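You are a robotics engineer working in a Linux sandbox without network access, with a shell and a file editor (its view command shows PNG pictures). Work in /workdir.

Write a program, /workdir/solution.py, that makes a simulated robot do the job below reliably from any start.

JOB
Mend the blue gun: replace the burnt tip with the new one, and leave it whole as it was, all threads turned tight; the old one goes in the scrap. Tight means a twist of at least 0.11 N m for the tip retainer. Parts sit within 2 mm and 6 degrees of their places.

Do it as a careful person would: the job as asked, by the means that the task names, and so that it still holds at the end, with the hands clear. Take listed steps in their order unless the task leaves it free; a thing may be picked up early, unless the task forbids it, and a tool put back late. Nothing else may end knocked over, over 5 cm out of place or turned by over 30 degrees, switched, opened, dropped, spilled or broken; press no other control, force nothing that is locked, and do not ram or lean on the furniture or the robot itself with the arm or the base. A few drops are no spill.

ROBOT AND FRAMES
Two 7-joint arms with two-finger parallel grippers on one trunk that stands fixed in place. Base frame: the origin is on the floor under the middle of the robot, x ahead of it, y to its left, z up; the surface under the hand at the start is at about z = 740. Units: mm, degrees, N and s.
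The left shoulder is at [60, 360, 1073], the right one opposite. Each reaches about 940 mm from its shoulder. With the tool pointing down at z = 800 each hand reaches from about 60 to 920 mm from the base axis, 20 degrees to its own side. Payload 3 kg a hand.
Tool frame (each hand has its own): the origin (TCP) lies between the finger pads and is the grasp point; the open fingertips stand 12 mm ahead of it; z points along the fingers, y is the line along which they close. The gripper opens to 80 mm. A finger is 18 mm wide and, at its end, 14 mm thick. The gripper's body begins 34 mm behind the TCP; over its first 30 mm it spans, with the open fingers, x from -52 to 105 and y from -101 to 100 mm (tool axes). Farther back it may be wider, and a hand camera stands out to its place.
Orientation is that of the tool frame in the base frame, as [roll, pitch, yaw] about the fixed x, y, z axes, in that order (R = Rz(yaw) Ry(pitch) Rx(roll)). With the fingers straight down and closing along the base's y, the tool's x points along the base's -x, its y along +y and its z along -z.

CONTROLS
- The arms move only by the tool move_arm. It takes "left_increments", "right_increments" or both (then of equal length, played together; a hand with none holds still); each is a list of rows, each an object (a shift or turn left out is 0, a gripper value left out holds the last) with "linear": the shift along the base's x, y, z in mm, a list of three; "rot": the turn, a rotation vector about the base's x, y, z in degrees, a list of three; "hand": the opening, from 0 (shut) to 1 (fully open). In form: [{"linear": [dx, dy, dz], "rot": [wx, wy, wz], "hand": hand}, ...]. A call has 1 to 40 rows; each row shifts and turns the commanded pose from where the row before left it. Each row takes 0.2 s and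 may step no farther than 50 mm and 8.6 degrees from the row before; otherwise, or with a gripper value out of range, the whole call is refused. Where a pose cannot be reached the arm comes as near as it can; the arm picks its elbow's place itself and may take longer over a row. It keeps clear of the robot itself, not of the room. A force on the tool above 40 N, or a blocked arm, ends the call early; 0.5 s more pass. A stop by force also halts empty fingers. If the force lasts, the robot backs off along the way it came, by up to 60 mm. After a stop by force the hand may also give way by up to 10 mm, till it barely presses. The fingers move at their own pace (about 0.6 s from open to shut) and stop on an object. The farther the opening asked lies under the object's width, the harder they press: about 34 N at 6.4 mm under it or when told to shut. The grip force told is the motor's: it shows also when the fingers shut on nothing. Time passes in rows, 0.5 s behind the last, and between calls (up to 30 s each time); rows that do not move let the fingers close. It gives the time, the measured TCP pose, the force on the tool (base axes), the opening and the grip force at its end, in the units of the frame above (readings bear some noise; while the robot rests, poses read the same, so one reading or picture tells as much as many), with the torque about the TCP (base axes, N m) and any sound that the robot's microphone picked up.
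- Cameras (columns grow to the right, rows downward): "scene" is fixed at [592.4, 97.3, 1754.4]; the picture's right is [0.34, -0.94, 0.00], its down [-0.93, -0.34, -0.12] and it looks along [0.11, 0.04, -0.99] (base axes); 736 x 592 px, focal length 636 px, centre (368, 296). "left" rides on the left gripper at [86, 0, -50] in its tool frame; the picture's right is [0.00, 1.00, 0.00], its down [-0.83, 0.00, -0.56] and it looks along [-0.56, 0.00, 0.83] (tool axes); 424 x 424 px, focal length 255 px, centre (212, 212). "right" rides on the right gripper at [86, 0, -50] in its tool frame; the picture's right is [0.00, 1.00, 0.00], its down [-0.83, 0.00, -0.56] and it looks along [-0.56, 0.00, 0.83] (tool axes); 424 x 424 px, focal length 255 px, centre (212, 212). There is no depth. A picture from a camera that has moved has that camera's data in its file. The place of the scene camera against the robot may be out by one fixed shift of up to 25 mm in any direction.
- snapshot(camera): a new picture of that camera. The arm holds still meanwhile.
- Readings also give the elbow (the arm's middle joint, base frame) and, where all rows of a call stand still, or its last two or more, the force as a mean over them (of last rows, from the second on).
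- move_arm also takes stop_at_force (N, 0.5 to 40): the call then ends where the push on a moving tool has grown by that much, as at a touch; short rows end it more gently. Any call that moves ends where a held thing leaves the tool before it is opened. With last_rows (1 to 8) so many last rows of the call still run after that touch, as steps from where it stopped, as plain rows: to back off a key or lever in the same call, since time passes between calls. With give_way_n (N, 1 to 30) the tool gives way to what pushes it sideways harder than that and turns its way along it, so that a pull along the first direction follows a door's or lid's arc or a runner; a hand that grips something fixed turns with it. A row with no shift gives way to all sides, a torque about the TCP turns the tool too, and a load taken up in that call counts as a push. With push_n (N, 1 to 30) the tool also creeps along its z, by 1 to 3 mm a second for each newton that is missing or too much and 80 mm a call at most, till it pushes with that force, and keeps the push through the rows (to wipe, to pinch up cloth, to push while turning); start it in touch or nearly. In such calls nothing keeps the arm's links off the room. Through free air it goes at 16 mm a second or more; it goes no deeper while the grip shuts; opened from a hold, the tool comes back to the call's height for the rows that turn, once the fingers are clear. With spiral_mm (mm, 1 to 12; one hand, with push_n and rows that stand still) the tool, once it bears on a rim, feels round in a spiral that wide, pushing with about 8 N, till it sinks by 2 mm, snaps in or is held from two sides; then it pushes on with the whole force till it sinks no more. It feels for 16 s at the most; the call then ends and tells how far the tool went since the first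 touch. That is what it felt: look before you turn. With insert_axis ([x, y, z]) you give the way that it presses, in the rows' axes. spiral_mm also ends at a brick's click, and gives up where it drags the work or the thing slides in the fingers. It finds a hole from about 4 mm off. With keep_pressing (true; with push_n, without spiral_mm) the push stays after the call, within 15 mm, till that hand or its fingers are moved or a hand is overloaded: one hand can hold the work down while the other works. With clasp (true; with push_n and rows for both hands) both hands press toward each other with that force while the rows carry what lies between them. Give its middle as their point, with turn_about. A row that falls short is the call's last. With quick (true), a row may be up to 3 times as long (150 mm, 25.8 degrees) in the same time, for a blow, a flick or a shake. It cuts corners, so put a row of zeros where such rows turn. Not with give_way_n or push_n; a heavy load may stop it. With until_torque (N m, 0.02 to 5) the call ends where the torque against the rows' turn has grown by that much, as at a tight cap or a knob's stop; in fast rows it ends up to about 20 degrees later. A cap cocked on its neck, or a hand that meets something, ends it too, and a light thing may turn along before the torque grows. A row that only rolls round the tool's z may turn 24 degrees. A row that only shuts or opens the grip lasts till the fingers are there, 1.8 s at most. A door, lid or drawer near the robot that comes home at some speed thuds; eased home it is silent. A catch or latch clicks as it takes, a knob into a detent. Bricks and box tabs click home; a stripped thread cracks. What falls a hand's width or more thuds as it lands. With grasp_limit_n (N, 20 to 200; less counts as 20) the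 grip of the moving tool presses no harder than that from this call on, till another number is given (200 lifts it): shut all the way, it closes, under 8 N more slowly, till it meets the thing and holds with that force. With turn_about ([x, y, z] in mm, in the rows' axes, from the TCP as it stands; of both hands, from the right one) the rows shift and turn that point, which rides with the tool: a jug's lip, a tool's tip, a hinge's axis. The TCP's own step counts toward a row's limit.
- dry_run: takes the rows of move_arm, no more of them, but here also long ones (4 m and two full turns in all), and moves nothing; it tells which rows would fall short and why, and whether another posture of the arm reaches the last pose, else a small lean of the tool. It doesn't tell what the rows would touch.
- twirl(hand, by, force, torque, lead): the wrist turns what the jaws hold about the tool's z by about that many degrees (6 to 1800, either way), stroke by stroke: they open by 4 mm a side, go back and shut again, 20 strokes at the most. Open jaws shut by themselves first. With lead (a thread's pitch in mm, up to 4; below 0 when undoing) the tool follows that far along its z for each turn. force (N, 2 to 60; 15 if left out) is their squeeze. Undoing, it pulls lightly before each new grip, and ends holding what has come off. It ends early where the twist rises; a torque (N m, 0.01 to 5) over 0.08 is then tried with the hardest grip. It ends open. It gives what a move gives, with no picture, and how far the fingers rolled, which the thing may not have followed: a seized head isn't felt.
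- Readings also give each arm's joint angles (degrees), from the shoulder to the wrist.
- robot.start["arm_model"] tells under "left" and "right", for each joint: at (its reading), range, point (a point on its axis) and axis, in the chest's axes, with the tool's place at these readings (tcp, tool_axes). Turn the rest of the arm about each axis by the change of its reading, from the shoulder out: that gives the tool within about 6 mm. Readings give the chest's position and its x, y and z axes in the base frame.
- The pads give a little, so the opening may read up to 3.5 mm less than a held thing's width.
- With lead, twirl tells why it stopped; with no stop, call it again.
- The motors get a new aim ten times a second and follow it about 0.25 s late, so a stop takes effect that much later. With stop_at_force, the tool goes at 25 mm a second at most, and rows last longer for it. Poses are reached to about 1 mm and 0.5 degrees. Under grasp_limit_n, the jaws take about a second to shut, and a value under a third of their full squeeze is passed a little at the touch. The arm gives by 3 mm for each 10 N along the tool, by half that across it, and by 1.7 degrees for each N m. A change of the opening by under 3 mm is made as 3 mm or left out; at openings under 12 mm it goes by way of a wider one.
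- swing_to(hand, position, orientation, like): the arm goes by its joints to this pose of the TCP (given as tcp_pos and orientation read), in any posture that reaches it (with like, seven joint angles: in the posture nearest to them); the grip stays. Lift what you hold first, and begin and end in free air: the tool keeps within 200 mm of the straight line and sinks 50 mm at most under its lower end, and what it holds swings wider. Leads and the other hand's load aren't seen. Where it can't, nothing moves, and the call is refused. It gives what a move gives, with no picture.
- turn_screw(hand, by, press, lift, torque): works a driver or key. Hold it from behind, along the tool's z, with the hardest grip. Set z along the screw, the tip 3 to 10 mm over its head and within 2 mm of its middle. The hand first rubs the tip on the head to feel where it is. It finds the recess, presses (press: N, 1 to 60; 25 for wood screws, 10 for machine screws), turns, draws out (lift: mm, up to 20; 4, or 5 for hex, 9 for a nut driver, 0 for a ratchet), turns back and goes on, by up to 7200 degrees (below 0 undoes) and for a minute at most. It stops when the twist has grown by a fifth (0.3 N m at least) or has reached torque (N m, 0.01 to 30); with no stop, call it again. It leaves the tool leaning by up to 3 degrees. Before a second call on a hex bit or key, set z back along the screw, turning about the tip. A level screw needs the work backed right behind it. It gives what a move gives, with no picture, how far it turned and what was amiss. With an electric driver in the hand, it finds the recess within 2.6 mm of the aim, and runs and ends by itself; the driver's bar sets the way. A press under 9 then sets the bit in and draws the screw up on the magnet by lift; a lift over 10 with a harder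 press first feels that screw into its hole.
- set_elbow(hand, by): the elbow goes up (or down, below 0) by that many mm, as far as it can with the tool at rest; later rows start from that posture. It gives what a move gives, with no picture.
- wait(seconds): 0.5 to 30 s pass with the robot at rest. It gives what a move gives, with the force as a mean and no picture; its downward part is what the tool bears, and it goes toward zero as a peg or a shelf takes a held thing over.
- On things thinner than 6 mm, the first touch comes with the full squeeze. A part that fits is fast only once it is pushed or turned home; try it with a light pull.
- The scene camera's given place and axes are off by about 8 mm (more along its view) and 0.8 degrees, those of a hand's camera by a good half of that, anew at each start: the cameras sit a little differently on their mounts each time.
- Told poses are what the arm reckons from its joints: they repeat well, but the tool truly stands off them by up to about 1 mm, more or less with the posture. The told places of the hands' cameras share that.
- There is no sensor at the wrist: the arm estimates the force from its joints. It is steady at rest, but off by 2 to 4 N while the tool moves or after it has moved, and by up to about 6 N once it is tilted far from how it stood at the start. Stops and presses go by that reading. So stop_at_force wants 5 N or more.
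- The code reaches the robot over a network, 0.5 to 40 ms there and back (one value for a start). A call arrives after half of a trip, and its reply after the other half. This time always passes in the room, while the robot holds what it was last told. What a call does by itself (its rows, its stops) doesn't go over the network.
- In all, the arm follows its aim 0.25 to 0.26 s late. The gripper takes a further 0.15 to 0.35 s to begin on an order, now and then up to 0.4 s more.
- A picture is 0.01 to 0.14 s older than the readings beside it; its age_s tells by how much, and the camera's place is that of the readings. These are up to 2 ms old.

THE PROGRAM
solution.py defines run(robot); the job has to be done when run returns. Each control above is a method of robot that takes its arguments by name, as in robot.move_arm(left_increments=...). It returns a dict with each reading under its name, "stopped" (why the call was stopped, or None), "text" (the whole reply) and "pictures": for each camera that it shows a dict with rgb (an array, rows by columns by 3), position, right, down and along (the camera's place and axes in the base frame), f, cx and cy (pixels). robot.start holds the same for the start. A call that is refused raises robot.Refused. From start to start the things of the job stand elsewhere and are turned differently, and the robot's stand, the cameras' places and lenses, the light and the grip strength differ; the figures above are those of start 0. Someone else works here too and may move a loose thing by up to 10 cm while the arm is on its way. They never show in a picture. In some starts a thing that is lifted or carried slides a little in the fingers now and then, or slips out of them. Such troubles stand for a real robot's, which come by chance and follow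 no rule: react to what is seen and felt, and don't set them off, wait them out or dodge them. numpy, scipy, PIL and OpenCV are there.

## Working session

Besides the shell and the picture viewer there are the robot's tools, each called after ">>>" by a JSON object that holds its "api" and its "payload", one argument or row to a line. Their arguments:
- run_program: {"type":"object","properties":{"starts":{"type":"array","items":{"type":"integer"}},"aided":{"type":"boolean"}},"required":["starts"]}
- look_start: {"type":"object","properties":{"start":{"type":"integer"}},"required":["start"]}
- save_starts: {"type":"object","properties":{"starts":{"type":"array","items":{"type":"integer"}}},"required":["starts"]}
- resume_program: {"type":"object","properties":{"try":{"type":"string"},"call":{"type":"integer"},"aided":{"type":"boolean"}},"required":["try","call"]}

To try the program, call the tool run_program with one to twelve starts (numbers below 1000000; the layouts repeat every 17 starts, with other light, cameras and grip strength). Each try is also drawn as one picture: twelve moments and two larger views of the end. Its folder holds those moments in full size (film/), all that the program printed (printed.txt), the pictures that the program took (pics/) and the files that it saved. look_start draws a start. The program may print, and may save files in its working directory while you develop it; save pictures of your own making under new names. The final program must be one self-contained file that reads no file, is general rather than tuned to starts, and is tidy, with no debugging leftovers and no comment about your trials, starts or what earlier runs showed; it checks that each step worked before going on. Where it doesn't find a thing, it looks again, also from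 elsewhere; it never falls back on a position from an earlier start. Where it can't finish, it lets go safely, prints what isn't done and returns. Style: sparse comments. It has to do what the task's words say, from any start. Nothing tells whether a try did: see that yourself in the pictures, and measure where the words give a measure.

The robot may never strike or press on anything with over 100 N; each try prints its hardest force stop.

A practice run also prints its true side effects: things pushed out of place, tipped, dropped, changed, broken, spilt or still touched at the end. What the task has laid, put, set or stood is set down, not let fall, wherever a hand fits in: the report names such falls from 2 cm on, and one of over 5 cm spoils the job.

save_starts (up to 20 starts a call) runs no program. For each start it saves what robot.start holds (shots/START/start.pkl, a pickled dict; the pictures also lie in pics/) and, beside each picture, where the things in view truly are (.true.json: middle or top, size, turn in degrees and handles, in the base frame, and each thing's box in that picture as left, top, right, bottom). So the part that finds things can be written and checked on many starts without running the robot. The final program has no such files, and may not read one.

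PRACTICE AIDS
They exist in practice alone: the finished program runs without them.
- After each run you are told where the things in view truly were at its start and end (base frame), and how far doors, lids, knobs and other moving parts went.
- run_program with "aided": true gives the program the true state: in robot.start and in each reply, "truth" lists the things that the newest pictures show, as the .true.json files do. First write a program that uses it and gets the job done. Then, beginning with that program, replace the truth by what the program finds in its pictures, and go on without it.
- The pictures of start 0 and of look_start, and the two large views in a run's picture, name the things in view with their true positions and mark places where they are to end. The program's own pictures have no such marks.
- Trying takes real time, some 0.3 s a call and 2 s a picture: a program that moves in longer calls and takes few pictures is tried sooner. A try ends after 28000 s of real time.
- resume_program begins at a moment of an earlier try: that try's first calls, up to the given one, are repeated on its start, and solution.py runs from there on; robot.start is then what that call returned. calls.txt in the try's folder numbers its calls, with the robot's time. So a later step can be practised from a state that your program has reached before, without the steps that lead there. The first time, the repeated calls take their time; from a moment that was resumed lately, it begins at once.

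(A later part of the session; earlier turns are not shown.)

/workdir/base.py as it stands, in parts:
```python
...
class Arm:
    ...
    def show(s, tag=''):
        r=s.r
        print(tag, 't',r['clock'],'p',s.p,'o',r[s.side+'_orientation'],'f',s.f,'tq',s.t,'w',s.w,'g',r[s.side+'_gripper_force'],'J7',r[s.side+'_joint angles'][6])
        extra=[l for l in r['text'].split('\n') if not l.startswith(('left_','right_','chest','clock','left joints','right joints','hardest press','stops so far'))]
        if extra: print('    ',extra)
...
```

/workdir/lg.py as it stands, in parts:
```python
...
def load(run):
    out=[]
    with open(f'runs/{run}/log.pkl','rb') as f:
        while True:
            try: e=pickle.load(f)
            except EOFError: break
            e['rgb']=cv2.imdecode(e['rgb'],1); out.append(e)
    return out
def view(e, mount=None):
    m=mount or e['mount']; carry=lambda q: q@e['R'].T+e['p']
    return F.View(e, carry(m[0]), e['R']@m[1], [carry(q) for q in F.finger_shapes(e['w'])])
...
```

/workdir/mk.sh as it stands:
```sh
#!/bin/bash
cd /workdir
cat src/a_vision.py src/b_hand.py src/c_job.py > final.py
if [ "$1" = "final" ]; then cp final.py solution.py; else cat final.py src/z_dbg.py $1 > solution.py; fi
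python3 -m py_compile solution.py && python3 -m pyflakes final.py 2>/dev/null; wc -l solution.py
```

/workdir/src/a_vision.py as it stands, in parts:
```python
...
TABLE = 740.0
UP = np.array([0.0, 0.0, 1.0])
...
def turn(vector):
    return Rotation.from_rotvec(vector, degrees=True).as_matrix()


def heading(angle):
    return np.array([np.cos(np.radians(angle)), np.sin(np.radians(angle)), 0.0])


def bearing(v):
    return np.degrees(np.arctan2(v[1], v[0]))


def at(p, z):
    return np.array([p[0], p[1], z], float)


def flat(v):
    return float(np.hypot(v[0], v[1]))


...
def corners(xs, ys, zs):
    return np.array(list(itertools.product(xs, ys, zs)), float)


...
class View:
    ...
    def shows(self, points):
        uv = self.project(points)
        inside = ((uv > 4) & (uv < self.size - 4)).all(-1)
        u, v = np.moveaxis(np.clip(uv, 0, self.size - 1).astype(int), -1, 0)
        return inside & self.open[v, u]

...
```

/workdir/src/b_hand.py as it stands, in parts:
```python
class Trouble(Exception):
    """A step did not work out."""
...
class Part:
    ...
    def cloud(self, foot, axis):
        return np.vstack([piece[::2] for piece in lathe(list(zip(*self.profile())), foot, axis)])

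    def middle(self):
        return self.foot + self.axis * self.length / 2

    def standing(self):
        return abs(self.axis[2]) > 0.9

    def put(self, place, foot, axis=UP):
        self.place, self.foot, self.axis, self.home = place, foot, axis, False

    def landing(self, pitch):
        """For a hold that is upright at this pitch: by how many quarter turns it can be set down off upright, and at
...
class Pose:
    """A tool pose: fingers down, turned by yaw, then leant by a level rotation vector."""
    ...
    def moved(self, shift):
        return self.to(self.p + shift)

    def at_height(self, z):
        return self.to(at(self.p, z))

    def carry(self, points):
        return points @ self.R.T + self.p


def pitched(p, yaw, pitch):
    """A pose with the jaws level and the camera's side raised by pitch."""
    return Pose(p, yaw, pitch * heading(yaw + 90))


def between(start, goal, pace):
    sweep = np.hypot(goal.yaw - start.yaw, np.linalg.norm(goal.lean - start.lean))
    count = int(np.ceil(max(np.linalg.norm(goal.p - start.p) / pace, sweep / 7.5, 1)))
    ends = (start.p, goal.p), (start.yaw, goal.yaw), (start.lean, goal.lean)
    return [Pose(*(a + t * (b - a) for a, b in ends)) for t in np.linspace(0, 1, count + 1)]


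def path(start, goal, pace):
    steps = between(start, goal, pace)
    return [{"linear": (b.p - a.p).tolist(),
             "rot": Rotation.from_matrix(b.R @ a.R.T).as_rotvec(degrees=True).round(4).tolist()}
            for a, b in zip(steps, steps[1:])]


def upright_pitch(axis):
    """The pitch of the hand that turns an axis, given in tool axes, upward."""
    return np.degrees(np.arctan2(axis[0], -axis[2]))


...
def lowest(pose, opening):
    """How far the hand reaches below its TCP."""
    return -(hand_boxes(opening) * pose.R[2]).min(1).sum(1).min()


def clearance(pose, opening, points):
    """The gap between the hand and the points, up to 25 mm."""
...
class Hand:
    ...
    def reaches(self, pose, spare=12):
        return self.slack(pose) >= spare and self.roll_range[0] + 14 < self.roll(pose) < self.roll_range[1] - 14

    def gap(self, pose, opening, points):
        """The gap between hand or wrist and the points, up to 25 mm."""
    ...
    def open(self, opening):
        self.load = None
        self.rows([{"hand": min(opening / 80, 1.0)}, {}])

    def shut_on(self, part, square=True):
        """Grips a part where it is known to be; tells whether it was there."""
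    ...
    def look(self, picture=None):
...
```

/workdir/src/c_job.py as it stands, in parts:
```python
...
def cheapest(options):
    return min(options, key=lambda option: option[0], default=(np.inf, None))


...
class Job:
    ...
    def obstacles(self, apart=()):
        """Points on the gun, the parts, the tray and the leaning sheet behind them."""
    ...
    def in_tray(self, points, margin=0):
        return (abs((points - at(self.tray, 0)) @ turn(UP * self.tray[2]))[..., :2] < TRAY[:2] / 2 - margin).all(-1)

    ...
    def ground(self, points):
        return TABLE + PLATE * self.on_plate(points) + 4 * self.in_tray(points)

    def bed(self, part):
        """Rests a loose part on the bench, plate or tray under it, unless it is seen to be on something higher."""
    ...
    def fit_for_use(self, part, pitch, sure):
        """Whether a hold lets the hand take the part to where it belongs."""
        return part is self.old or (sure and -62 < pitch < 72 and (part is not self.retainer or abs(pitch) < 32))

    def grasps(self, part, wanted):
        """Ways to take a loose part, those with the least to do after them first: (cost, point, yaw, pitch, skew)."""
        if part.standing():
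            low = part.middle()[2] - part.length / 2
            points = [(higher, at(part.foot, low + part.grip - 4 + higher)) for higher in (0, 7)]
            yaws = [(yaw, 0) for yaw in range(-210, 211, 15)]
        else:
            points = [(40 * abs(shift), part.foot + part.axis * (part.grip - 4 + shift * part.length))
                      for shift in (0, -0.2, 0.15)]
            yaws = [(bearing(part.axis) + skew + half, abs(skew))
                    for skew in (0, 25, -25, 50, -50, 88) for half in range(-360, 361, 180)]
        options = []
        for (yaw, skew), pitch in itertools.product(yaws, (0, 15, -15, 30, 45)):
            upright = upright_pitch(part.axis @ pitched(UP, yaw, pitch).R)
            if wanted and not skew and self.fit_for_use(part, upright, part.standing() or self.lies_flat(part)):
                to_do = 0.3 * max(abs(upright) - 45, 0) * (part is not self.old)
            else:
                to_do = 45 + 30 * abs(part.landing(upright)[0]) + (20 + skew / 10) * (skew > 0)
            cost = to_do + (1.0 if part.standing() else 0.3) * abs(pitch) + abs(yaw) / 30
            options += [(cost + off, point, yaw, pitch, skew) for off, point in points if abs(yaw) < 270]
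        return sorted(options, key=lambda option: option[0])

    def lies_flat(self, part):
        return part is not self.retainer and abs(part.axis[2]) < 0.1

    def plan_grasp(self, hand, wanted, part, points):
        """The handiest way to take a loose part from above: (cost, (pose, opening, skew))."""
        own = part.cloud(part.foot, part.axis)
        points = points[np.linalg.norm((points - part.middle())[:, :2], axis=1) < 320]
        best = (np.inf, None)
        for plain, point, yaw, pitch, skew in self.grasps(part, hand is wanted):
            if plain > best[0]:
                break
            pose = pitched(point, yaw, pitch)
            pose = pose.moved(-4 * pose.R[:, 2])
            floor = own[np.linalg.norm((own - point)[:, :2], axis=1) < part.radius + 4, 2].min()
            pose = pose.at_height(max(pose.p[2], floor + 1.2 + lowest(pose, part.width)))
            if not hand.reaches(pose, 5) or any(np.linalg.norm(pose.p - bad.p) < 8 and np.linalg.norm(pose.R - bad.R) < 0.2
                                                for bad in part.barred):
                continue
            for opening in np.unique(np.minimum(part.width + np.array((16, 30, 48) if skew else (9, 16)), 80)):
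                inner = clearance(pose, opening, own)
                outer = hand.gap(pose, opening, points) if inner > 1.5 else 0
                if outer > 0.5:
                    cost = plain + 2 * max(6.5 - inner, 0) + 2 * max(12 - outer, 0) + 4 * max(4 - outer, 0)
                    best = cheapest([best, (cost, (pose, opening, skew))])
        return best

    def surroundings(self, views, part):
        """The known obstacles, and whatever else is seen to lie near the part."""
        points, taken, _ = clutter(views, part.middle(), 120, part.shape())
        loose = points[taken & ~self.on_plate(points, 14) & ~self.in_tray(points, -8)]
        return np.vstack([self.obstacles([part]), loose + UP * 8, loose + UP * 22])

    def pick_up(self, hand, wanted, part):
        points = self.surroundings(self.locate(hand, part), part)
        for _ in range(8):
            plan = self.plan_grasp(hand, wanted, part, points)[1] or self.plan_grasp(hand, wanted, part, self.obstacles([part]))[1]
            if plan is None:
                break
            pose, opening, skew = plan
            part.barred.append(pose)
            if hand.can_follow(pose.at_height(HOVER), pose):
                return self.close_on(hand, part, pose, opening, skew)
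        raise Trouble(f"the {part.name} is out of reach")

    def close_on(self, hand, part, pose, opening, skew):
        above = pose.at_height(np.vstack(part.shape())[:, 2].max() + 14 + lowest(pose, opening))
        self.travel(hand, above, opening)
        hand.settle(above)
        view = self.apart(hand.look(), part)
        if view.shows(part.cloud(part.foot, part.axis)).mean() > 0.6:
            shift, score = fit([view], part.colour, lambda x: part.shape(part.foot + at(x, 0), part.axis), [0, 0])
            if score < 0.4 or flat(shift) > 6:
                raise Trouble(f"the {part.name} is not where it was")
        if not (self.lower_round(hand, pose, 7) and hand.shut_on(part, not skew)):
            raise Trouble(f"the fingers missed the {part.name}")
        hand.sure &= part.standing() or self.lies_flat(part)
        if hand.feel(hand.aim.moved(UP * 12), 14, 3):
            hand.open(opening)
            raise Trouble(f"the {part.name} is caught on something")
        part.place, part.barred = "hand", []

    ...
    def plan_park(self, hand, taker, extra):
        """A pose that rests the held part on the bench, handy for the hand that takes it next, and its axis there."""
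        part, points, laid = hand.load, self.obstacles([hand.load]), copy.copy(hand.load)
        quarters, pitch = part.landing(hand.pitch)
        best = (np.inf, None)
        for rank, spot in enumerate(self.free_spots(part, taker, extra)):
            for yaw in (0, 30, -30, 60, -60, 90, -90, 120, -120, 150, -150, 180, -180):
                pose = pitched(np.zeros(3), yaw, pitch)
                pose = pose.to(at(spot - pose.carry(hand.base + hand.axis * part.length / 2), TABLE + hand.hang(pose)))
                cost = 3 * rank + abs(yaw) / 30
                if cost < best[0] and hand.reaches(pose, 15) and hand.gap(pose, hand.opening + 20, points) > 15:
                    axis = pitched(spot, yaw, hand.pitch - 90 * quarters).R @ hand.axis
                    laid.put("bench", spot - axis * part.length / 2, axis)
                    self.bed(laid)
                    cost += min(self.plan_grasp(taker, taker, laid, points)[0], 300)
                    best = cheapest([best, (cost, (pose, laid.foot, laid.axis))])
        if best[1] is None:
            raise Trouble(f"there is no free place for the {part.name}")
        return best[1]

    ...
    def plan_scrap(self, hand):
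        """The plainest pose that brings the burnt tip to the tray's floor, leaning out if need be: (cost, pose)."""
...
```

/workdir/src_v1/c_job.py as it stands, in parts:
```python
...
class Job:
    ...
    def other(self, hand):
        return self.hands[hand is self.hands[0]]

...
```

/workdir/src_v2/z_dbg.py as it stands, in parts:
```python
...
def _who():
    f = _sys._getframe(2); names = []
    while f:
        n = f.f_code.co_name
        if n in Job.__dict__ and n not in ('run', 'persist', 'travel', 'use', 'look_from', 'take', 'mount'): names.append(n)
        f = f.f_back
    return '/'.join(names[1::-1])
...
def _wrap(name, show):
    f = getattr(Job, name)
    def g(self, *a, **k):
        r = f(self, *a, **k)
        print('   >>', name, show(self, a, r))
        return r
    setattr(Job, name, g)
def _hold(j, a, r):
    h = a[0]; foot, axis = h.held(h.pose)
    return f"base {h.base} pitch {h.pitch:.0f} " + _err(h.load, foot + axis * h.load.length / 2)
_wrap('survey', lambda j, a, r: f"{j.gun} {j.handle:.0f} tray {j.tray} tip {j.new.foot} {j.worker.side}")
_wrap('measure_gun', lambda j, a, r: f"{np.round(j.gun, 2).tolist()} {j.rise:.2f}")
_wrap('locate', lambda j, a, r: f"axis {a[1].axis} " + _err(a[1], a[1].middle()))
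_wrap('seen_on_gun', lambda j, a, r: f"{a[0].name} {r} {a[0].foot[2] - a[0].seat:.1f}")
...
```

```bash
        pose = pose.at_height(TABLE + hand.hang(pose))
        hand.lower(pose.moved(UP * 18))
        hand.feel(pose.moved(-UP * 12), 6, 1.5)
        if hand.pose.p[2] > pose.p[2] + 3:
            hand.feel(pose.moved(-UP * 12), 8, 1.5)
        hand.open(hand.opening + 20)
        part.put("bench", foot, axis)
        hand.go(hand.aim.moved(UP * 50), 15)

    def plan_scrap(self, hand):
        """The plainest pose that brings the burnt tip to the tray's floor, leaning out if need be: (cost, pose)."""
        held = hand.load is self.old
        tip = np.vstack(self.old.shape(*((hand.base, hand.axis) if held else (UP * self.old.grip, -UP))))
        opening = 12 + (hand.opening if held else self.old.width)
        points = self.obstacles([part for part in self.parts if part.place == "gun"] + ["tray"])
        walls = self.tray_walls()
        out = bearing(at(self.tray, 0) - hand.shoulder)
        best = (np.inf, None)
        for high, lean, swing, roll in itertools.product((0, 4, 8, 14), range(0, 36, 5), (0, -20, 20),
                                                         range(-180, 100, 15)):
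            plain = 5 * high + 0.6 * lean + abs(swing) / 10 + abs(roll) / 40
            if plain > best[0] or (swing and not lean):
                continue
            pose = Pose(np.zeros(3), out + hand.sign * roll, -lean * heading(out + swing + 90))
            shape = pose.carry(tip)
            low = shape[shape[:, 2] < shape[:, 2].min() + 8].mean(0)
            height = TABLE + 4 + high - shape[:, 2].min()
            if height - lowest(pose, opening) < TABLE + 4:
                continue
            for far, aside in itertools.product((6, 0, -7, -14), (0, -10, 10)):
                pose = pose.to(at(self.tray - low + heading(out) * far + heading(out + 90) * aside, height))
                cost = plain + (6 - far) / 3 + abs(aside) / 5
                if cost < best[0] and hand.reaches(pose, 9) and self.in_tray(pose.carry(tip), 4).all():
                    inside = clearance(pose, opening, walls)
                    outside = clearance(pose, opening, points) if inside > 4 else 0
                    cost += 2 * max(9 - inside, 0) + 2 * max(16 - outside, 0)
                    if outside > 8:
                        best = cheapest([best, (cost, pose)])
        return best

    def scrap(self, hand, pose):
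        self.travel(hand, pose.at_height(self.safe_height(hand, pose, pose)))
        score, tray = spot_tray(self.check_hold(hand))
        if score < 0.8:
            self.find_tray(self.tray)
            raise Trouble("the scrap tray is not seen where it was")
        moved, self.tray = flat(tray - self.tray), tray
        pose = self.plan_scrap(hand)[1]
        if moved > 8 or pose is None:
            raise Trouble("the scrap tray has moved")
        self.travel(hand, pose.moved(UP * 20))
        if hand.feel(pose, 6, 2) and hand.pose.p[2] > pose.p[2] + 12 and hand.feel(pose, 8, 2):
            raise Trouble("the fingers met something above the tray's floor")
        hand.open(hand.opening + 12)
        if not self.seen_in_tray():
            raise Trouble("the burnt tip is not seen in the tray")

    # Building up

    def gun_pose(self, hand):
        """A way to turn the hand at the gun so that its load is upright."""
        if abs(hand.pitch) < 8:
            return pitched(self.gun, 0, hand.pitch)
        out, points = bearing(self.gun - hand.shoulder), self.obstacles([hand.load])
        for swing in (0, 20, -20, 40, -40, 60, 80):
            pose = pitched(self.gun, out + hand.sign * (swing - 180 * (hand.pitch > 0)), hand.pitch)
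            pose = pose.to(at(self.gun, hand.load.seat) - pose.R @ hand.base)
            above = pose.at_height(self.safe_height(hand, hand.aim, pose))
            if hand.aim.p[2] < above.p[2] - 3:
                hand.go(hand.aim.at_height(above.p[2]), 25)
            if hand.gap(pose, 80, points) > 4 and hand.can_follow(above, pose):
                return pose
        self.park(hand)
        raise Trouble("the gun cannot be reached with that hold")

    def set_on(self, hand, rest, leeway):
        """Lowers the held part along the gun's axis till its foot rests at about that height, and lets go."""
        part, pose = hand.load, self.gun_pose(hand)
        top = STUD if part is self.new else self.new.seat + self.new.length

        def foot_at(z, aside=0):
            return pose.to(at(self.gun, z) + aside - pose.R @ hand.base)

        for pokes in POKES:
            self.travel(hand, foot_at(top + 25, 30 * pose.R[:, 1] * hand.sign))
            self.check_hold(hand)
            if not hand.sure or -hand.base @ hand.axis > part.length + 1:
                break
            hand.lower(foot_at(top + 16))
            clear = top + 5
            for aside in pokes:
                hand.lower(foot_at(clear, aside))
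                hand.settle(foot_at(clear, aside))
                if clear < rest + 20 or not hand.feel(foot_at(rest + 10, aside), 8, 3):
                    hand.feel(foot_at(rest - 6, aside), 6, 1.5)
                foot = hand.held(hand.pose)[0][2]
                if foot < rest + leeway:
                    hand.open(part.width + 20)
                    part.put("gun", at(self.gun, foot))
                    return
                clear = foot + 3
                hand.go(foot_at(clear, aside))
            hand.go(foot_at(top + 25, aside), 5)
        self.park(hand)
        raise Trouble(f"the {part.name} does not go on")

    def mount(self, part, rest, leeway):
        """Brings the part nearer to resting on the gun; tells whether it is there."""
        if part.place != "gun":
            hand = self.take(part, self.worker)
            if hand is not self.worker or not self.fit_for_use(part, hand.pitch, hand.sure):
                self.park(hand, self.worker)
                return False
            self.set_on(hand, rest, leeway)
            if not self.seen_on_gun(part):
                raise Trouble(f"the {part.name} is not on the gun")
        return True

    def seat_tip(self, part):
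        if self.mount(part, part.seat, 2.5):
            if part.foot[2] > part.seat + 3:
                self.take_off(part)
                raise Trouble("the new tip is not seated")
            part.home = True

    def screw_on(self, part):
        if not self.mount(part, part.seat + 3, 8.5) or not self.new.home:
            return
        part.foot = at(self.gun, part.seat + 3)
        hand = self.grip_on_gun(part)
        hand.load = None
        turned = stops = 0
        while turned < 3000 and stops < 4:
            rolled, stopped = hand.twirl(by=90 if stops else 1400, force=25, lead=1.0, torque=TWIST)
            turned += abs(rolled)
            stops += bool(stopped) or abs(rolled) < 45
            if "rose" in stopped and stops > 1 and abs(rolled) < 40 and turned > 600:
                hand.open(part.width + 20)
                part.home = self.seen_on_gun(part) and part.foot[2] < part.seat + 2.5
                break
        if not part.home:
            if part.place == "gun":
                self.take_off(part)
            raise Trouble("the retainer does not tighten")

    def click_on(self, part):
        if not self.mount(part, part.seat + 10, 4):
            return
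        hand = self.grip_on_gun(part)
        for _ in range(3):
            reply = hand.rows([{}] * 12, push_n=30)
            if "snap" in reply["text"] or hand.held(hand.pose)[0][2] < part.seat + 0.5:
                break
        hand.open(part.width + 20)
        part.home = self.seen_on_gun(part) and part.foot[2] < part.seat + 2
        if not part.home:
            raise Trouble("the nozzle is not home")

    # The job

    def set_aside(self, part):
        self.park(self.take(part, self.worker), self.worker)

    def discard(self, part):
        wanted = min(self.hands, key=lambda h: min(self.plan_scrap(h)[0], 200) + 40 * (h is not self.worker))
        hand = self.take(part, wanted)
        pose = self.plan_scrap(hand)[1] if hand is wanted else None
        if pose is None:
            self.park(hand, wanted)
        else:
            self.scrap(hand, pose)

    def to_do(self):
        """What is left of the job, from how things stand: (words, step, part)."""
        steps = [(f"find the {part.name}", self.trace, part) for part in self.parts if part.place is None]
        if not self.new.home:
            steps += [(f"set the {part.name} aside", self.set_aside, part)
                      for part in (self.nozzle, self.retainer) if part.place != "bench"]
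        if self.old.place != "scrap":
            steps.append(("put the burnt tip in the scrap", self.discard, self.old))
        return steps + [step for step in (("seat the new tip", self.seat_tip, self.new),
                                          ("screw the retainer tight", self.screw_on, self.retainer),
                                          ("click the nozzle on", self.click_on, self.nozzle)) if not step[2].home]

    def work(self):
        """Does the next step till none is left; one that fails is begun afresh from what is seen."""
        tries = dict.fromkeys(self.parts, 0)
        while steps := self.to_do():
            _, step, part = steps[0]
            tries[part] += 1
            if tries[part] > 30:
                raise Trouble(f"the {part.name} could not be brought to its place")
            try:
                step(part)
            except Lost:
                raise
            except Trouble as trouble:
                print(f"Trying again: {trouble}.")

    def run(self):
        try:
            self.survey()
            self.measure_gun()
            self.work()
            print("The gun is mended.")
        except (Trouble, self.robot.Refused) as trouble:
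            print(f"Stopping: {trouble}. Not done: " + ", ".join(step[0] for step in self.to_do()) + ".")
        self.leave()

    def leave(self):
        for hand in self.hands:
            for action in ((self.park,) if hand.load else ()) + (self.retire,):
                try:
                    action(hand)
                except (Trouble, self.robot.Refused) as trouble:
                    print(f"While clearing the hands: {trouble}.")


def run(robot):
    Job(robot).run()
E
./mk.sh; cat tplan.py
```

```text
1450 solution.py
import pickle,json,time,sys,numpy as np, final as F
np.set_printoptions(precision=1,suppress=True,linewidth=200)
class R: pass
for s in range(17):
    r=R(); r.start=pickle.load(open(f'shots/{s}/start.pkl','rb')); j=F.Job(r); T={}
    import glob
    for f in glob.glob(f'shots/{s}/pics/*.true.json')+glob.glob(f'shots/{s}/*.true.json'):
        d=json.load(open(f)); d=d if isinstance(d,list) else d.get('things',d)
        for t in d: T[t['name']]=t
    g=T['gas nozzle']['centre']; j.gun=F.at(g,818); j.handle=90; t=T['scrap']; j.tray=np.array([*t['top'][:2],t['yaw']])
    j.new.put('bench',F.at(T['new tip']['centre'],740))
    for p in j.parts[:3]: p.foot=F.at(j.gun,p.seat)
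    t0=time.time(); j.worker=max(j.hands,key=j.merit); out=f"L{s} {j.worker.side[0]} {time.time()-t0:.1f}s"
    for p in j.parts[:3]: p.place='hand'
    for h in j.hands:
        c,p=j.plan_scrap(h); out+=f" | {h.side[0]} scrap {c:.0f}"+(f" lean {F.flat(p.lean):.0f} z {p.p[2]:.0f}" if p else '')
        c,p=j.plan_grasp(h,j.new,j.obstacles([j.new])); out+=f" tip {c:.0f}"+(f" yaw {p[0].yaw:.0f} l {F.flat(p[0].lean):.0f} z{p[0].p[2]:.0f} w{p[1]:.0f}" if p else '')
    print(out)
```

```bash
cd /workdir && python3 - <<'E'
c=open('src/c_job.py').read()
c=c.replace("        if view.shows(part.cloud(part.foot, part.axis)).mean() > 0.6:\n","        if view.shows(part.cloud(part.foot, part.axis)).mean() > 0.6 and len(part.barred) < 4:\n")
open('src/c_job.py','w').write(c)
E
./mk.sh; cat > tjob.py <<'E'
import pickle,json,time,sys,glob,numpy as np, final as F
np.set_printoptions(precision=1,suppress=True,linewidth=200)
class R: pass
def job(s):
    r=R(); r.start=pickle.load(open(f'shots/{s}/start.pkl','rb')); j=F.Job(r); T={}
    for f in glob.glob(f'shots/{s}/pics/*.true.json')+glob.glob(f'shots/{s}/*.true.json'):
        d=json.load(open(f)); d=d if isinstance(d,list) else d.get('things',d)
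        for t in d: T[t['name']]=t
    g=T['gas nozzle']['centre']; j.gun=F.at(g,818); j.handle=90; t=T['scrap']; j.tray=np.array([*t['top'][:2],t['yaw']])
    j.new.put('bench',F.at(T['new tip']['centre'],740))
    for p in j.parts[:3]: p.foot=F.at(j.gun,p.seat)
    j.worker=max(j.hands,key=j.merit); j.T=T
    return j
if __name__=='__main__':
  for s in range(17):
    t0=time.time(); j=job(s); out=f"L{s} {j.worker.side[0]} {time.time()-t0:.1f}s"
    for p in j.parts[:3]: p.place='hand'
    for h in j.hands:
        c,p=j.plan_scrap(h); out+=f" | {h.side[0]} scrap {c:.0f}"+(f" lean {F.flat(p.lean):.0f} z {p.p[2]:.0f}" if p else '')
        c,p=j.plan_grasp(h,j.worker,j.new,j.obstacles([j.new])); out+=f" tip {c:.0f}"+(f" yaw {p[0].yaw:.0f} l {F.flat(p[0].lean):.0f} z{p[0].p[2]:.0f} w{p[1]:.0f}" if p else '')
    print(out,f"{time.time()-t0:.1f}")
E
python3 tjob.py
cat > tmc.py <<'E'
from tjob import *
import collections
rng=np.random.default_rng(1); stat=collections.Counter(); bad=[]; tm=[]
for s in (0,2,5,8,12,14):
    j=job(s)
    for name in ('nozzle','new','retainer'):
        part=getattr(j,name)
        for p in j.parts: p.place='hand'
        if name!='new': j.new.put('gun',F.at(j.gun,848))
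        pts=j.obstacles([part]); n=0
        while n<25:
            mid=F.at(j.gun,740)+np.r_[rng.normal(0,70,2),0]+[-30,0,0]; ax=F.heading(rng.uniform(0,360))
            if name=='retainer' and rng.random()<.4: ax=F.UP*rng.choice([-1,1])
            part.put('bench',mid-ax*part.length/2,ax); j.bed(part)
            cl=part.cloud(part.foot,part.axis); o=pts[pts[:,2]>749]
            if np.linalg.norm(cl[::3,None]-o[np.linalg.norm(o-mid,axis=1)<70][None],axis=2).min(initial=99)<4 or j.in_tray(mid,-8): continue
            loc=(mid-j.gun)@F.turn(F.UP*90)
            if -12<loc[0]<280 and abs(loc[1])<14: continue
            n+=1; t0=time.time()
            c,p=F.cheapest([j.plan_grasp(h,j.worker,part,pts) for h in j.hands]); tm.append(time.time()-t0)
            k='none' if p is None else 'direct' if c<44 else 'relay<80' if c<80 else 'relay<120' if c<120 else 'tight'
            stat[name,k]+=1
            if p is None: bad.append((s,name,loc[:2].round(),round(F.bearing(ax)-90)))
for k in sorted(stat): print(k,stat[k])
print(np.mean(tm),max(tm))
for b in bad: print(b)
E
python3 tmc.py
```

```text
1450 solution.py
L0 l 0.5s | l scrap 73 lean 30 z 782 tip 0 yaw 0 l 0 z768 w25 | r scrap 20 lean 25 z 776 tip 45 yaw 0 l 0 z768 w25 1.2
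L1 l 0.6s | l scrap inf tip 0 yaw 0 l 0 z768 w25 | r scrap 21 lean 30 z 774 tip 45 yaw 0 l 0 z768 w25 1.3
L2 r 0.1s | l scrap inf tip 45 yaw 0 l 0 z768 w25 | r scrap 12 lean 20 z 776 tip 0 yaw 0 l 0 z768 w25 0.7
L3 r 0.6s | l scrap inf tip 45 yaw 0 l 0 z768 w25 | r scrap 6 lean 10 z 777 tip 0 yaw 0 l 0 z768 w25 1.2
L4 l 0.1s | l scrap 13 lean 10 z 777 tip 2 yaw 45 l 0 z768 w25 | r scrap 16 lean 20 z 776 tip 46 yaw 45 l 0 z768 w25 0.4
L5 r 0.0s | l scrap inf tip 61 yaw 0 l 15 z768 w25 | r scrap 2 lean 0 z 777 tip 16 yaw 0 l 15 z768 w25 0.8
L6 r 0.6s | l scrap inf tip 45 yaw 0 l 0 z768 w25 | r scrap 9 lean 15 z 777 tip 0 yaw 0 l 0 z768 w25 1.3
L7 l 0.5s | l scrap inf tip 0 yaw 0 l 0 z768 w25 | r scrap 11 lean 15 z 777 tip 45 yaw 0 l 0 z768 w25 1.2
L8 l 0.1s | l scrap 16 lean 20 z 776 tip 16 yaw -15 l 15 z768 w25 | r scrap inf tip 45 yaw 0 l 0 z768 w25 0.8
L9 r 0.6s | l scrap inf tip 46 yaw -15 l 0 z768 w25 | r scrap 14 lean 20 z 776 tip 0 yaw -15 l 0 z768 w25 1.3
L10 l 0.1s | l scrap 15 lean 20 z 776 tip inf | r scrap 29 lean 25 z 776 tip 45 yaw 0 l 0 z768 w25 0.5
L11 l 0.9s | l scrap 24 lean 25 z 776 tip 0 yaw 0 l 0 z768 w25 | r scrap 52 lean 25 z 776 tip 45 yaw 0 l 0 z768 w25 1.9
L12 r 0.1s | l scrap inf tip 45 yaw 0 l 0 z768 w25 | r scrap 15 lean 25 z 776 tip 0 yaw 0 l 0 z768 w25 0.7
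L13 l 0.2s | l scrap 15 lean 25 z 776 tip inf | r scrap 12 lean 20 z 776 tip 45 yaw 0 l 0 z768 w25 0.4
L14 r 0.6s | l scrap inf tip 45 yaw 0 l 0 z768 w25 | r scrap 3 lean 5 z 777 tip 0 yaw 0 l 0 z768 w25 1.1
L15 r 0.7s | l scrap 88 lean 35 z 781 tip inf | r scrap 27 lean 30 z 774 tip 0 yaw 0 l 0 z768 w25 1.4
L16 l 0.1s | l scrap 14 lean 20 z 776 tip 15 yaw 0 l 15 z768 w25 | r scrap 11 lean 15 z 777 tip 45 yaw 0 l 0 z768 w25 0.3
('new', 'direct') 40
('new', 'none') 22
('new', 'relay<120') 52
('new', 'relay<80') 18
('new', 'tight') 18
('nozzle', 'direct') 57
('nozzle', 'none') 12
('nozzle', 'relay<120') 53
('nozzle', 'relay<80') 17
('nozzle', 'tight') 11
('retainer', 'direct') 22
('retainer', 'none') 22
('retainer', 'relay<120') 42
('retainer', 'relay<80') 50
('retainer', 'tight') 14
0.13572189172108967 0.8210999965667725
(0, 'nozzle', array([ 7., 37.]), -179)
(0, 'nozzle', array([ 27., -55.]), -19)
(0, 'new', array([ 67., -56.]), 82)
(0, 'retainer', array([ -49., -187.]), -270)
(0, 'retainer', array([ -6., -67.]), -270)
(2, 'nozzle', array([ -0., -76.]), -54)
(2, 'nozzle', array([ 41., -50.]), 18)
(2, 'nozzle', array([-43., -40.]), -219)
(2, 'nozzle', array([ 12., -92.]), -41)
(2, 'nozzle', array([124., -65.]), -175)
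(2, 'nozzle', array([ 50., -83.]), -160)
(2, 'new', array([ 19., -48.]), 62)
(2, 'new', array([  1., -39.]), -9)
(2, 'new', array([ 33., -49.]), 18)
(2, 'new', array([ 92., -37.]), -150)
(2, 'new', array([-37., -35.]), -269)
(2, 'new', array([125.,  42.]), -167)
(2, 'new', array([22., 39.]), -95)
(2, 'retainer', array([ 26., -58.]), 43)
(2, 'retainer', array([  -2., -100.]), -90)
(2, 'retainer', array([ 129., -161.]), -265)
(2, 'retainer', array([ -5., -51.]), -149)
(2, 'retainer', array([109., -88.]), 51)
(2, 'retainer', array([-55., -43.]), -50)
(5, 'nozzle', array([ 81., -61.]), 29)
(5, 'new', array([  -3., -233.]), -204)
(5, 'new', array([-42.,   6.]), -169)
(5, 'new', array([54., 40.]), 20)
(5, 'new', array([-31.,  20.]), -147)
(5, 'new', array([94., 40.]), -214)
(5, 'retainer', array([-44., -10.]), 26)
(5, 'retainer', array([-25., -10.]), -270)
(8, 'new', array([-38.,  -6.]), -167)
(8, 'new', array([ -8., -23.]), -204)
(8, 'retainer', array([59., 42.]), -77)
(8, 'retainer', array([ -0., -25.]), -270)
(8, 'retainer', array([-33., -42.]), -8)
(8, 'retainer', array([-15., -56.]), -252)
(12, 'nozzle', array([  95., -169.]), -235)
(12, 'new', array([ 50., -31.]), -205)
(12, 'new', array([-38., -16.]), 26)
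(12, 'retainer', array([-28.,  15.]), 86)
(12, 'retainer', array([ 97., -57.]), -209)
(12, 'retainer', array([55., 43.]), -25)
(14, 'nozzle', array([  0., -74.]), -30)
(14, 'nozzle', array([ 29., -58.]), -32)
(14, 'new', array([-22.,  22.]), 29)
(14, 'new', array([138., -34.]), -7)
(14, 'new', array([-33.,  16.]), -215)
(14, 'new', array([ 61., -60.]), -47)
(14, 'new', array([-5., 28.]), -3)
(14, 'retainer', array([ 13., -63.]), 45)
(14, 'retainer', array([ 39., -56.]), -270)
(14, 'retainer', array([116.,  35.]), -195)
(14, 'retainer', array([ 79., -47.]), -102)
(14, 'retainer', array([-41.,  10.]), 8)
```

```bash
cd /workdir && python3 - <<'E'
c=open('src/c_job.py').read()
i=c.index('    def grasps(self'); j=c.index('    def surroundings')
c=c[:i]+'''    def lies_flat(self, part):
        return part is not self.retainer and abs(part.axis[2]) < 0.1

    def grasps(self, part, wanted):
        """Ways to take a loose part, those that leave the least to do first: (cost, point, yaw, pitch, square)."""
        if part.standing():
            low = part.middle()[2] - part.length / 2
            points = [(higher, at(part.foot, low + part.grip - 4 + higher)) for higher in (0, 7)]
            yaws = [(yaw, 0) for yaw in range(-210, 211, 15)]
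        else:
            points = [(40 * abs(shift), part.foot + part.axis * (part.grip - 4 + shift * part.length))
                      for shift in (0, -0.2, 0.15)]
            yaws = [(bearing(part.axis) + skew + half, abs(skew))
                    for skew in (0, 25, -25, 50, -50, 88) for half in range(-360, 361, 180)]
        options = []
        for (yaw, skew), pitch in itertools.product(yaws, (0, 15, -15, 30, 45)):
            upright = upright_pitch(part.axis @ pitched(UP, yaw, pitch).R)
            if wanted and not skew and self.fit_for_use(part, upright, part.standing() or self.lies_flat(part)):
                to_do = 0.3 * max(abs(upright) - 45, 0) * (part is not self.old)
            else:
                to_do = 45 + 30 * abs(part.landing(upright)[0]) + (20 + skew / 10) * (skew > 0)
            cost = to_do + (1.0 if part.standing() else 0.3) * abs(pitch) + abs(yaw) / 30
            options += [(cost + off, point, yaw, pitch, not skew) for off, point in points]
        yield from sorted(options, key=lambda option: option[0])

        # In a tight place: any hold, also off to one side, so that a closing finger rakes the part out.
        places = [(0.5, 0)] if part.standing() else [(0.5, 0), (0.28, 5), (0.72, 5), (0.1, 10), (0.9, 10)]
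        rakes = np.linspace(-1, 1, 5) * (37 - part.radius)
        yield from sorted(((150 + off + abs(rake) / 2 + abs(pitch) / 5 + abs(yaw) / 30,
                            part.foot + part.axis * part.length * along + rake * heading(yaw + 90), yaw, pitch, False)
                           for (along, off), rake, yaw, pitch in itertools.product(
                               places, rakes, range(-210, 211, 15), (0, 15, -20, 30, 50))), key=lambda option: option[0])

    def plan_grasp(self, hand, wanted, part, points, most=np.inf):
        """The handiest way to take a loose part from above: (cost, (pose, opening, square))."""
        own = part.cloud(part.foot, part.axis)
        points = points[np.linalg.norm((points - part.middle())[:, :2], axis=1) < 320]
        best = (most, None)
        for plain, point, yaw, pitch, square in self.grasps(part, hand is wanted):
            if plain > best[0]:
                break
            pose = pitched(point, yaw, pitch)
            pose = pose.moved(-4 * pose.R[:, 2])
            if not hand.reaches(pose, 5):
                continue
            between_pads = own[abs((own - point) @ heading(yaw)) < 7, 2]
            for opening in np.unique(np.minimum(part.width + np.array((9, 16) if square else (16, 32, 80)), 80)):
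                under = pose.carry(corners((-9, 9), np.linspace(-1, 1, 7) * (opening / 2 + 15), [11]))
                floor = max(between_pads.min(), self.ground(under).max()) + 1.2
                grasp = pose.at_height(max(pose.p[2], floor + lowest(pose, opening)))
                shallow = max(floor + 2 - between_pads.mean(), 0)
                inner = clearance(grasp, opening, own)
                if shallow > part.width / 2 or inner < 1.5 or any(grasp.like(bad) for bad in part.barred):
                    continue
                outer = hand.gap(grasp, opening, points)
                if outer > 0.5 and all(clearance(grasp, w, points) > 0.5 for w in np.arange(part.width, opening, 24)):
                    cost = plain + 10 * shallow + 2 * max(6.5 - inner, 0) + 2 * max(12 - outer, 0) + 4 * max(4 - outer, 0)
                    best = cheapest([best, (cost, (grasp, opening, square))])
        return best

'''+c[j:]
c=c.replace("            pose, opening, skew = plan\n","            pose, opening, square = plan\n").replace("self.close_on(hand, part, pose, opening, skew)","self.close_on(hand, part, pose, opening, square)")
c=c.replace("def close_on(self, hand, part, pose, opening, skew)","def close_on(self, hand, part, pose, opening, square)").replace("hand.shut_on(part, not skew)","hand.shut_on(part, square)")
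c=c.replace("cost += min(self.plan_grasp(taker, taker, laid, points)[0], 300)","cost += self.plan_grasp(taker, taker, laid, points, 140)[0]")
open('src/c_job.py','w').write(c)
b=open('src/b_hand.py').read()
b=b.replace('''    def carry(self, points):''','''    def like(self, other):
        return np.linalg.norm(self.p - other.p) < 8 and np.linalg.norm(self.R - other.R) < 0.2

    def carry(self, points):''')
open('src/b_hand.py','w').write(b)
t=open('tmc.py').read()
t=t.replace("'relay<120' if c<120 else 'tight'","'relay<150' if c<150 else 'rake'")
open('tmc.py','w').write(t)
E
./mk.sh; time python3 tmc.py; nproc
```

```text
1465 solution.py
('new', 'direct') 40
('new', 'none') 8
('new', 'rake') 19
('new', 'relay<150') 65
('new', 'relay<80') 18
('nozzle', 'direct') 57
('nozzle', 'none') 8
('nozzle', 'rake') 5
('nozzle', 'relay<150') 64
('nozzle', 'relay<80') 16
('retainer', 'direct') 22
('retainer', 'none') 11
('retainer', 'rake') 14
('retainer', 'relay<150') 53
('retainer', 'relay<80') 50
0.4306238322787815 7.582587242126465
(0, 'retainer', array([ -49., -187.]), -270)
(2, 'nozzle', array([ -0., -76.]), -54)
(2, 'nozzle', array([ 41., -50.]), 18)
(2, 'nozzle', array([ 12., -92.]), -41)
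(2, 'nozzle', array([124., -65.]), -175)
(2, 'nozzle', array([ 50., -83.]), -160)
(2, 'new', array([ 19., -48.]), 62)
(2, 'new', array([ 33., -49.]), 18)
(2, 'new', array([ 92., -37.]), -150)
(2, 'new', array([-37., -35.]), -269)
(2, 'retainer', array([ 26., -58.]), 43)
(2, 'retainer', array([  -2., -100.]), -90)
(2, 'retainer', array([ 129., -161.]), -265)
(2, 'retainer', array([ -5., -51.]), -149)
(2, 'retainer', array([109., -88.]), 51)
(5, 'nozzle', array([ 81., -61.]), 29)
(5, 'new', array([  -3., -233.]), -204)
(5, 'retainer', array([-25., -10.]), -270)
(8, 'new', array([ -8., -23.]), -204)
(8, 'retainer', array([ -0., -25.]), -270)
(12, 'nozzle', array([  95., -169.]), -235)
(12, 'new', array([ 50., -31.]), -205)
(12, 'retainer', array([ 97., -57.]), -209)
(14, 'nozzle', array([ 29., -58.]), -32)
(14, 'new', array([ 61., -60.]), -47)
(14, 'retainer', array([ 13., -63.]), 45)
(14, 'retainer', array([ 39., -56.]), -270)
2
real	3m16.700s
user	3m16.022s
sys	0m0.100s
```

```bash
cd /workdir && python3 - <<'E'
z=open('src/z_dbg.py').read()
z=z.replace("('run', 'persist', 'travel', 'use', 'look_from', 'take', 'mount')","('run', 'work', 'travel', 'use', 'look_from', 'take', 'mount')")
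z=z.replace("_wrap('locate', lambda j, a, r: f\"axis {a[1].axis} \"","_wrap('locate', lambda j, a, r: f\"axis {a[1].axis.round(2).tolist()} \"")
z=z.replace("return f\"base {h.base} pitch {h.pitch:.0f} \"","return f\"base {h.base} pitch {h.pitch:.0f} sure {h.sure} \"")
z+='''_close = Job.close_on
def _dclose(self, hand, part, pose, opening, square):
    print(f"   >> grasp {hand.side} {part.name} p{pose.p} yaw {pose.yaw:.0f} pitch {pose.lean @ heading(pose.yaw + 90):.0f} open {opening:.0f} square {square}")
    return _close(self, hand, part, pose, opening, square)
Job.close_on = _dclose
_wrap('plan_park', lambda j, a, r: f"p{r[0].p} yaw {r[0].yaw:.0f} lean {flat(r[0].lean):.0f} axis {r[2]}")
'''
# keep the console short: the full log goes to a file
z+='''import builtins as _b
_FULL = open('full.txt', 'w')
def print(*a):
    s = ' '.join(map(str, a)); _FULL.write(s + '\\n'); _FULL.flush()
    if s.startswith(('Trying', 'Stopping', 'The gun', 'While', 'DROP')): _b.print(s[:160])
'''
open('src/z_dbg.py','w').write(z)
E
cat > drop.py <<'E'

# ---------------- practice only: lets things go in mid carry, to rehearse the recovery
_go = Hand.go; _DROPS = {}; _RNG = []
_MOST = {'nozzle': 3, 'retainer': 3, 'burnt tip': 2, 'new tip': 3}
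def _dgo(self, goal, pace=40, opening=None):
    if not _RNG: _RNG.append(np.random.default_rng(int(abs(self.readings['left_tcp_pos'][0] * 10 + self.readings['right_tcp_pos'][1] * 1000))))
    rng, part = _RNG[0], self.load
    if part and pace == 42 and flat(goal.p - self.aim.p) > 40 and _DROPS.get(part.name, 0) < _MOST[part.name] and rng.random() < 0.6:
        _DROPS[part.name] = _DROPS.get(part.name, 0) + 1
        steps = between(self.aim, goal, 5); mid = steps[rng.integers(len(steps))]
        mid = Pose(mid.p + UP * 15, mid.yaw, mid.lean + rng.uniform(0, 14) * heading(rng.uniform(0, 360)))
        _go(self, mid, 42)
        end = mid.moved(rng.uniform(5, 60) * heading(rng.uniform(-130, 130)))
        rows = path(mid, end, np.linalg.norm(end.p - mid.p) / 2.9); rows[0]['hand'] = min(1, (self.opening + 30) / 80)
        self.load = None
        self.rows(rows + [{}] * 3, end)
        part.put(None, at(end.p, TABLE)); self.look()
        print(f'DROP {part.name} at {mid.p}')
        raise Trouble(f"the {part.name} was dropped for practice")
    return _go(self, goal, pace, opening)
Hand.go = _dgo
E
cat > show.sh <<'E'
#!/bin/bash
sed 's/  */ /g; s/np.float64//g; s/array//g; s/\[ /[/g' runs/$1/full.txt | cut -c1-${2:-170}
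E
cat > brief.sh <<'E'
#!/bin/bash
./show.sh $1 400 | grep -E '^(Trying|Stopping|The gun|While|DROP| >>| PIC.*\|)|thud|crack|limit|left the|rolled' | sed -E 's/^(#[0-9]+ [0-9]+s [LR] [^ ]+).*(fingers rolled.{0,40}).*/\1 \2/; s/^(#[0-9]+ [0-9]+s [LR] [^ ]+).*(p\[[^]]*\]).*(w[0-9.]+) J[-0-9]+/\1 \2 \3/' | cut -c1-${2:-150}
E
chmod +x brief.sh; ./mk.sh
```

```text
1476 solution.py
```

>>> {"api": "run_program", "payload": {
  "starts": [0,2,8,10],
  "aided": true
}}

```text
start 0: the program ran to its end; ended at 472 s after 179 calls; force stops 0; side effects: none; picture: runs/016_start0/film.png
truly, at the start (base frame, mm): new tip middle [644.0, 131.0, 761.0], turned -109.0 degrees; tip retainer middle [730.0, 90.0, 856.0], turned -90.0 degrees; gas nozzle middle [730.0, 90.0, 856.0], turned -90.0 degrees; burnt tip middle [730.0, 90.0, 869.0], turned -90.0 degrees; scrap top [871.0, -23.0, 744.0], turned -80.0 degrees; turned boss middle [680.0, -200.0, 751.0], turned -90.0 degrees; copper clamp pad middle [680.0, -280.0, 745.0], turned -90.0 degrees; red star knob middle [670.0, -370.0, 753.0], turned -90.0 degrees; tip holder middle [710.0, -26.0, 747.0], turned -79.0 degrees; foot plate middle [777.0, -255.0, 763.0], turned -90.0 degrees; bronze impeller middle [700.0, 570.0, 749.0], turned -90.0 degrees; plate rest middle [825.0, -255.0, 750.0], turned -90.0 degrees
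truly, at the end (base frame, mm): new tip middle [730.0, 90.0, 869.0], turned -109.0 degrees; tip retainer middle [730.0, 90.0, 856.0], turned -70.0 degrees; gas nozzle middle [730.0, 90.0, 856.0], turned -90.0 degrees; burnt tip middle [864.0, -45.0, 750.0], turned 112.0 degrees; scrap top [870.0, -23.0, 744.0], turned -80.0 degrees; red star knob middle [670.0, -370.0, 753.0], turned -90.0 degrees; bronze impeller middle [700.0, 570.0, 749.0], turned -90.0 degrees
The gun is mended.

start 2: the program ran to its end; ended at 423 s after 155 calls; force stops 0; side effects: none; picture: runs/016_start2/film.png
truly, at the start (base frame, mm): new tip middle [643.0, -163.0, 761.0], turned -146.0 degrees; tip retainer middle [780.0, -60.0, 856.0], turned -90.0 degrees; gas nozzle middle [780.0, -60.0, 856.0], turned -90.0 degrees; burnt tip middle [780.0, -60.0, 869.0], turned -90.0 degrees; scrap top [882.0, -156.0, 744.0], turned -107.0 degrees; turned boss middle [730.0, -350.0, 751.0], turned -90.0 degrees; tip holder middle [728.0, -137.0, 747.0], turned -55.0 degrees
truly, at the end (base frame, mm): new tip middle [780.0, -60.0, 869.0], turned -147.0 degrees; tip retainer middle [780.0, -60.0, 856.0], turned 98.0 degrees; gas nozzle middle [780.0, -60.0, 856.0], turned -90.0 degrees; burnt tip middle [868.0, -169.0, 750.0], turned 87.0 degrees; scrap top [882.0, -156.0, 744.0], turned -107.0 degrees; red star knob middle [720.0, -520.0, 753.0], turned -90.0 degrees; copper clamp pad middle [730.0, -430.0, 745.0], turned -90.0 degrees
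The gun is mended.

start 8: the program ran to its end; ended at 1351 s after 756 calls; force stops 0; side effects: none; picture: runs/016_start8/film.png
truly, at the start (base frame, mm): new tip middle [788.0, -58.0, 761.0], turned -114.0 degrees; gas nozzle middle [730.0, 90.0, 856.0], turned -90.0 degrees; scrap top [885.0, 124.0, 744.0], turned -108.0 degrees; turned boss middle [680.0, -200.0, 751.0], turned -90.0 degrees; tip holder middle [708.0, -8.0, 747.0], turned -73.0 degrees; copper clamp pad middle [680.0, -280.0, 745.0], turned -90.0 degrees; foot plate middle [777.0, -255.0, 763.0], turned -90.0 degrees; red star knob middle [670.0, -370.0, 753.0], turned -90.0 degrees
truly, at the end (base frame, mm): new tip middle [730.0, 90.0, 869.0], turned -91.0 degrees; tip retainer middle [662.0, 278.0, 749.0], turned -75.0 degrees; gas nozzle middle [639.0, 117.0, 778.0], turned -90.0 degrees; burnt tip middle [881.0, 139.0, 750.0], turned -106.0 degrees; scrap top [885.0, 124.0, 744.0], turned -108.0 degrees; red star knob middle [670.0, -370.0, 753.0], turned -90.0 degrees; bronze impeller middle [700.0, 570.0, 749.0], turned -90.0 degrees
Trying again: the retainer does not go on.
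Trying again: the retainer does not go on.
Trying again: the retainer is not where it was.
Trying again: the retainer is not where it was.
Trying again: the retainer does not go on.
Trying again: the retainer does not go on.
Trying again: the retainer does not go on.
Trying again: the retainer does not go on.
Trying again: the retainer does not go on.
Trying again: the retainer does not go on.
Trying again: the retainer does not go on.
Trying again: the retainer does not go on.
Trying again: the retainer does not go on.
Trying again: the retainer does not go on.
Trying again: the retainer does not go on.
Trying again: the retainer does not go on.
Trying again: the retainer does not go on.
Trying again: the retainer does not go on.
Trying again: the retainer does not go on.
Trying again: the retainer does not go on.
Trying again: the retainer does not go on.
Trying again: the retainer does not go on.
Trying again: the retainer does not go on.
Trying again: the retainer does not go on.
Trying again: the retainer does not go on.
Trying again: the retainer does not go on.
Trying again: the retainer does not go on.
Trying again: the retainer does not go on.
Trying again: the retainer does not go on.
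Stopping: the retainer could not be brought to its place. Not done: screw the retainer tight, click the nozzle on.

start 10: the program ran to its end; ended at 475 s after 185 calls; force stops 0; side effects: none; picture: runs/016_start10/film.png
truly, at the start (base frame, mm): new tip middle [807.0, -149.0, 761.0], turned -44.0 degrees; tip retainer middle [730.0, 90.0, 856.0], turned -90.0 degrees; gas nozzle middle [730.0, 90.0, 856.0], turned -90.0 degrees; burnt tip middle [730.0, 90.0, 869.0], turned -90.0 degrees; scrap top [849.0, 25.0, 744.0], turned -83.0 degrees; turned boss middle [680.0, -200.0, 751.0], turned -90.0 degrees; copper clamp pad middle [680.0, -280.0, 745.0], turned -90.0 degrees; foot plate middle [777.0, -255.0, 763.0], turned -90.0 degrees; red star knob middle [670.0, -370.0, 753.0], turned -90.0 degrees; plate rest middle [825.0, -255.0, 750.0], turned -90.0 degrees; top plate middle [873.0, -255.0, 763.0], turned -90.0 degrees; tip holder middle [661.0, -1.0, 747.0], turned -67.0 degrees
truly, at the end (base frame, mm): new tip middle [730.0, 90.0, 869.0], turned -90.0 degrees; tip retainer middle [730.0, 90.0, 856.0], turned -90.0 degrees; gas nozzle middle [730.0, 90.0, 856.0], turned -90.0 degrees; burnt tip middle [851.0, 52.0, 750.0], turned -58.0 degrees; scrap top [848.0, 25.0, 744.0], turned -83.0 degrees; red star knob middle [670.0, -370.0, 753.0], turned -90.0 degrees; bronze impeller middle [700.0, 570.0, 749.0], turned -90.0 degrees
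The gun is mended.
```

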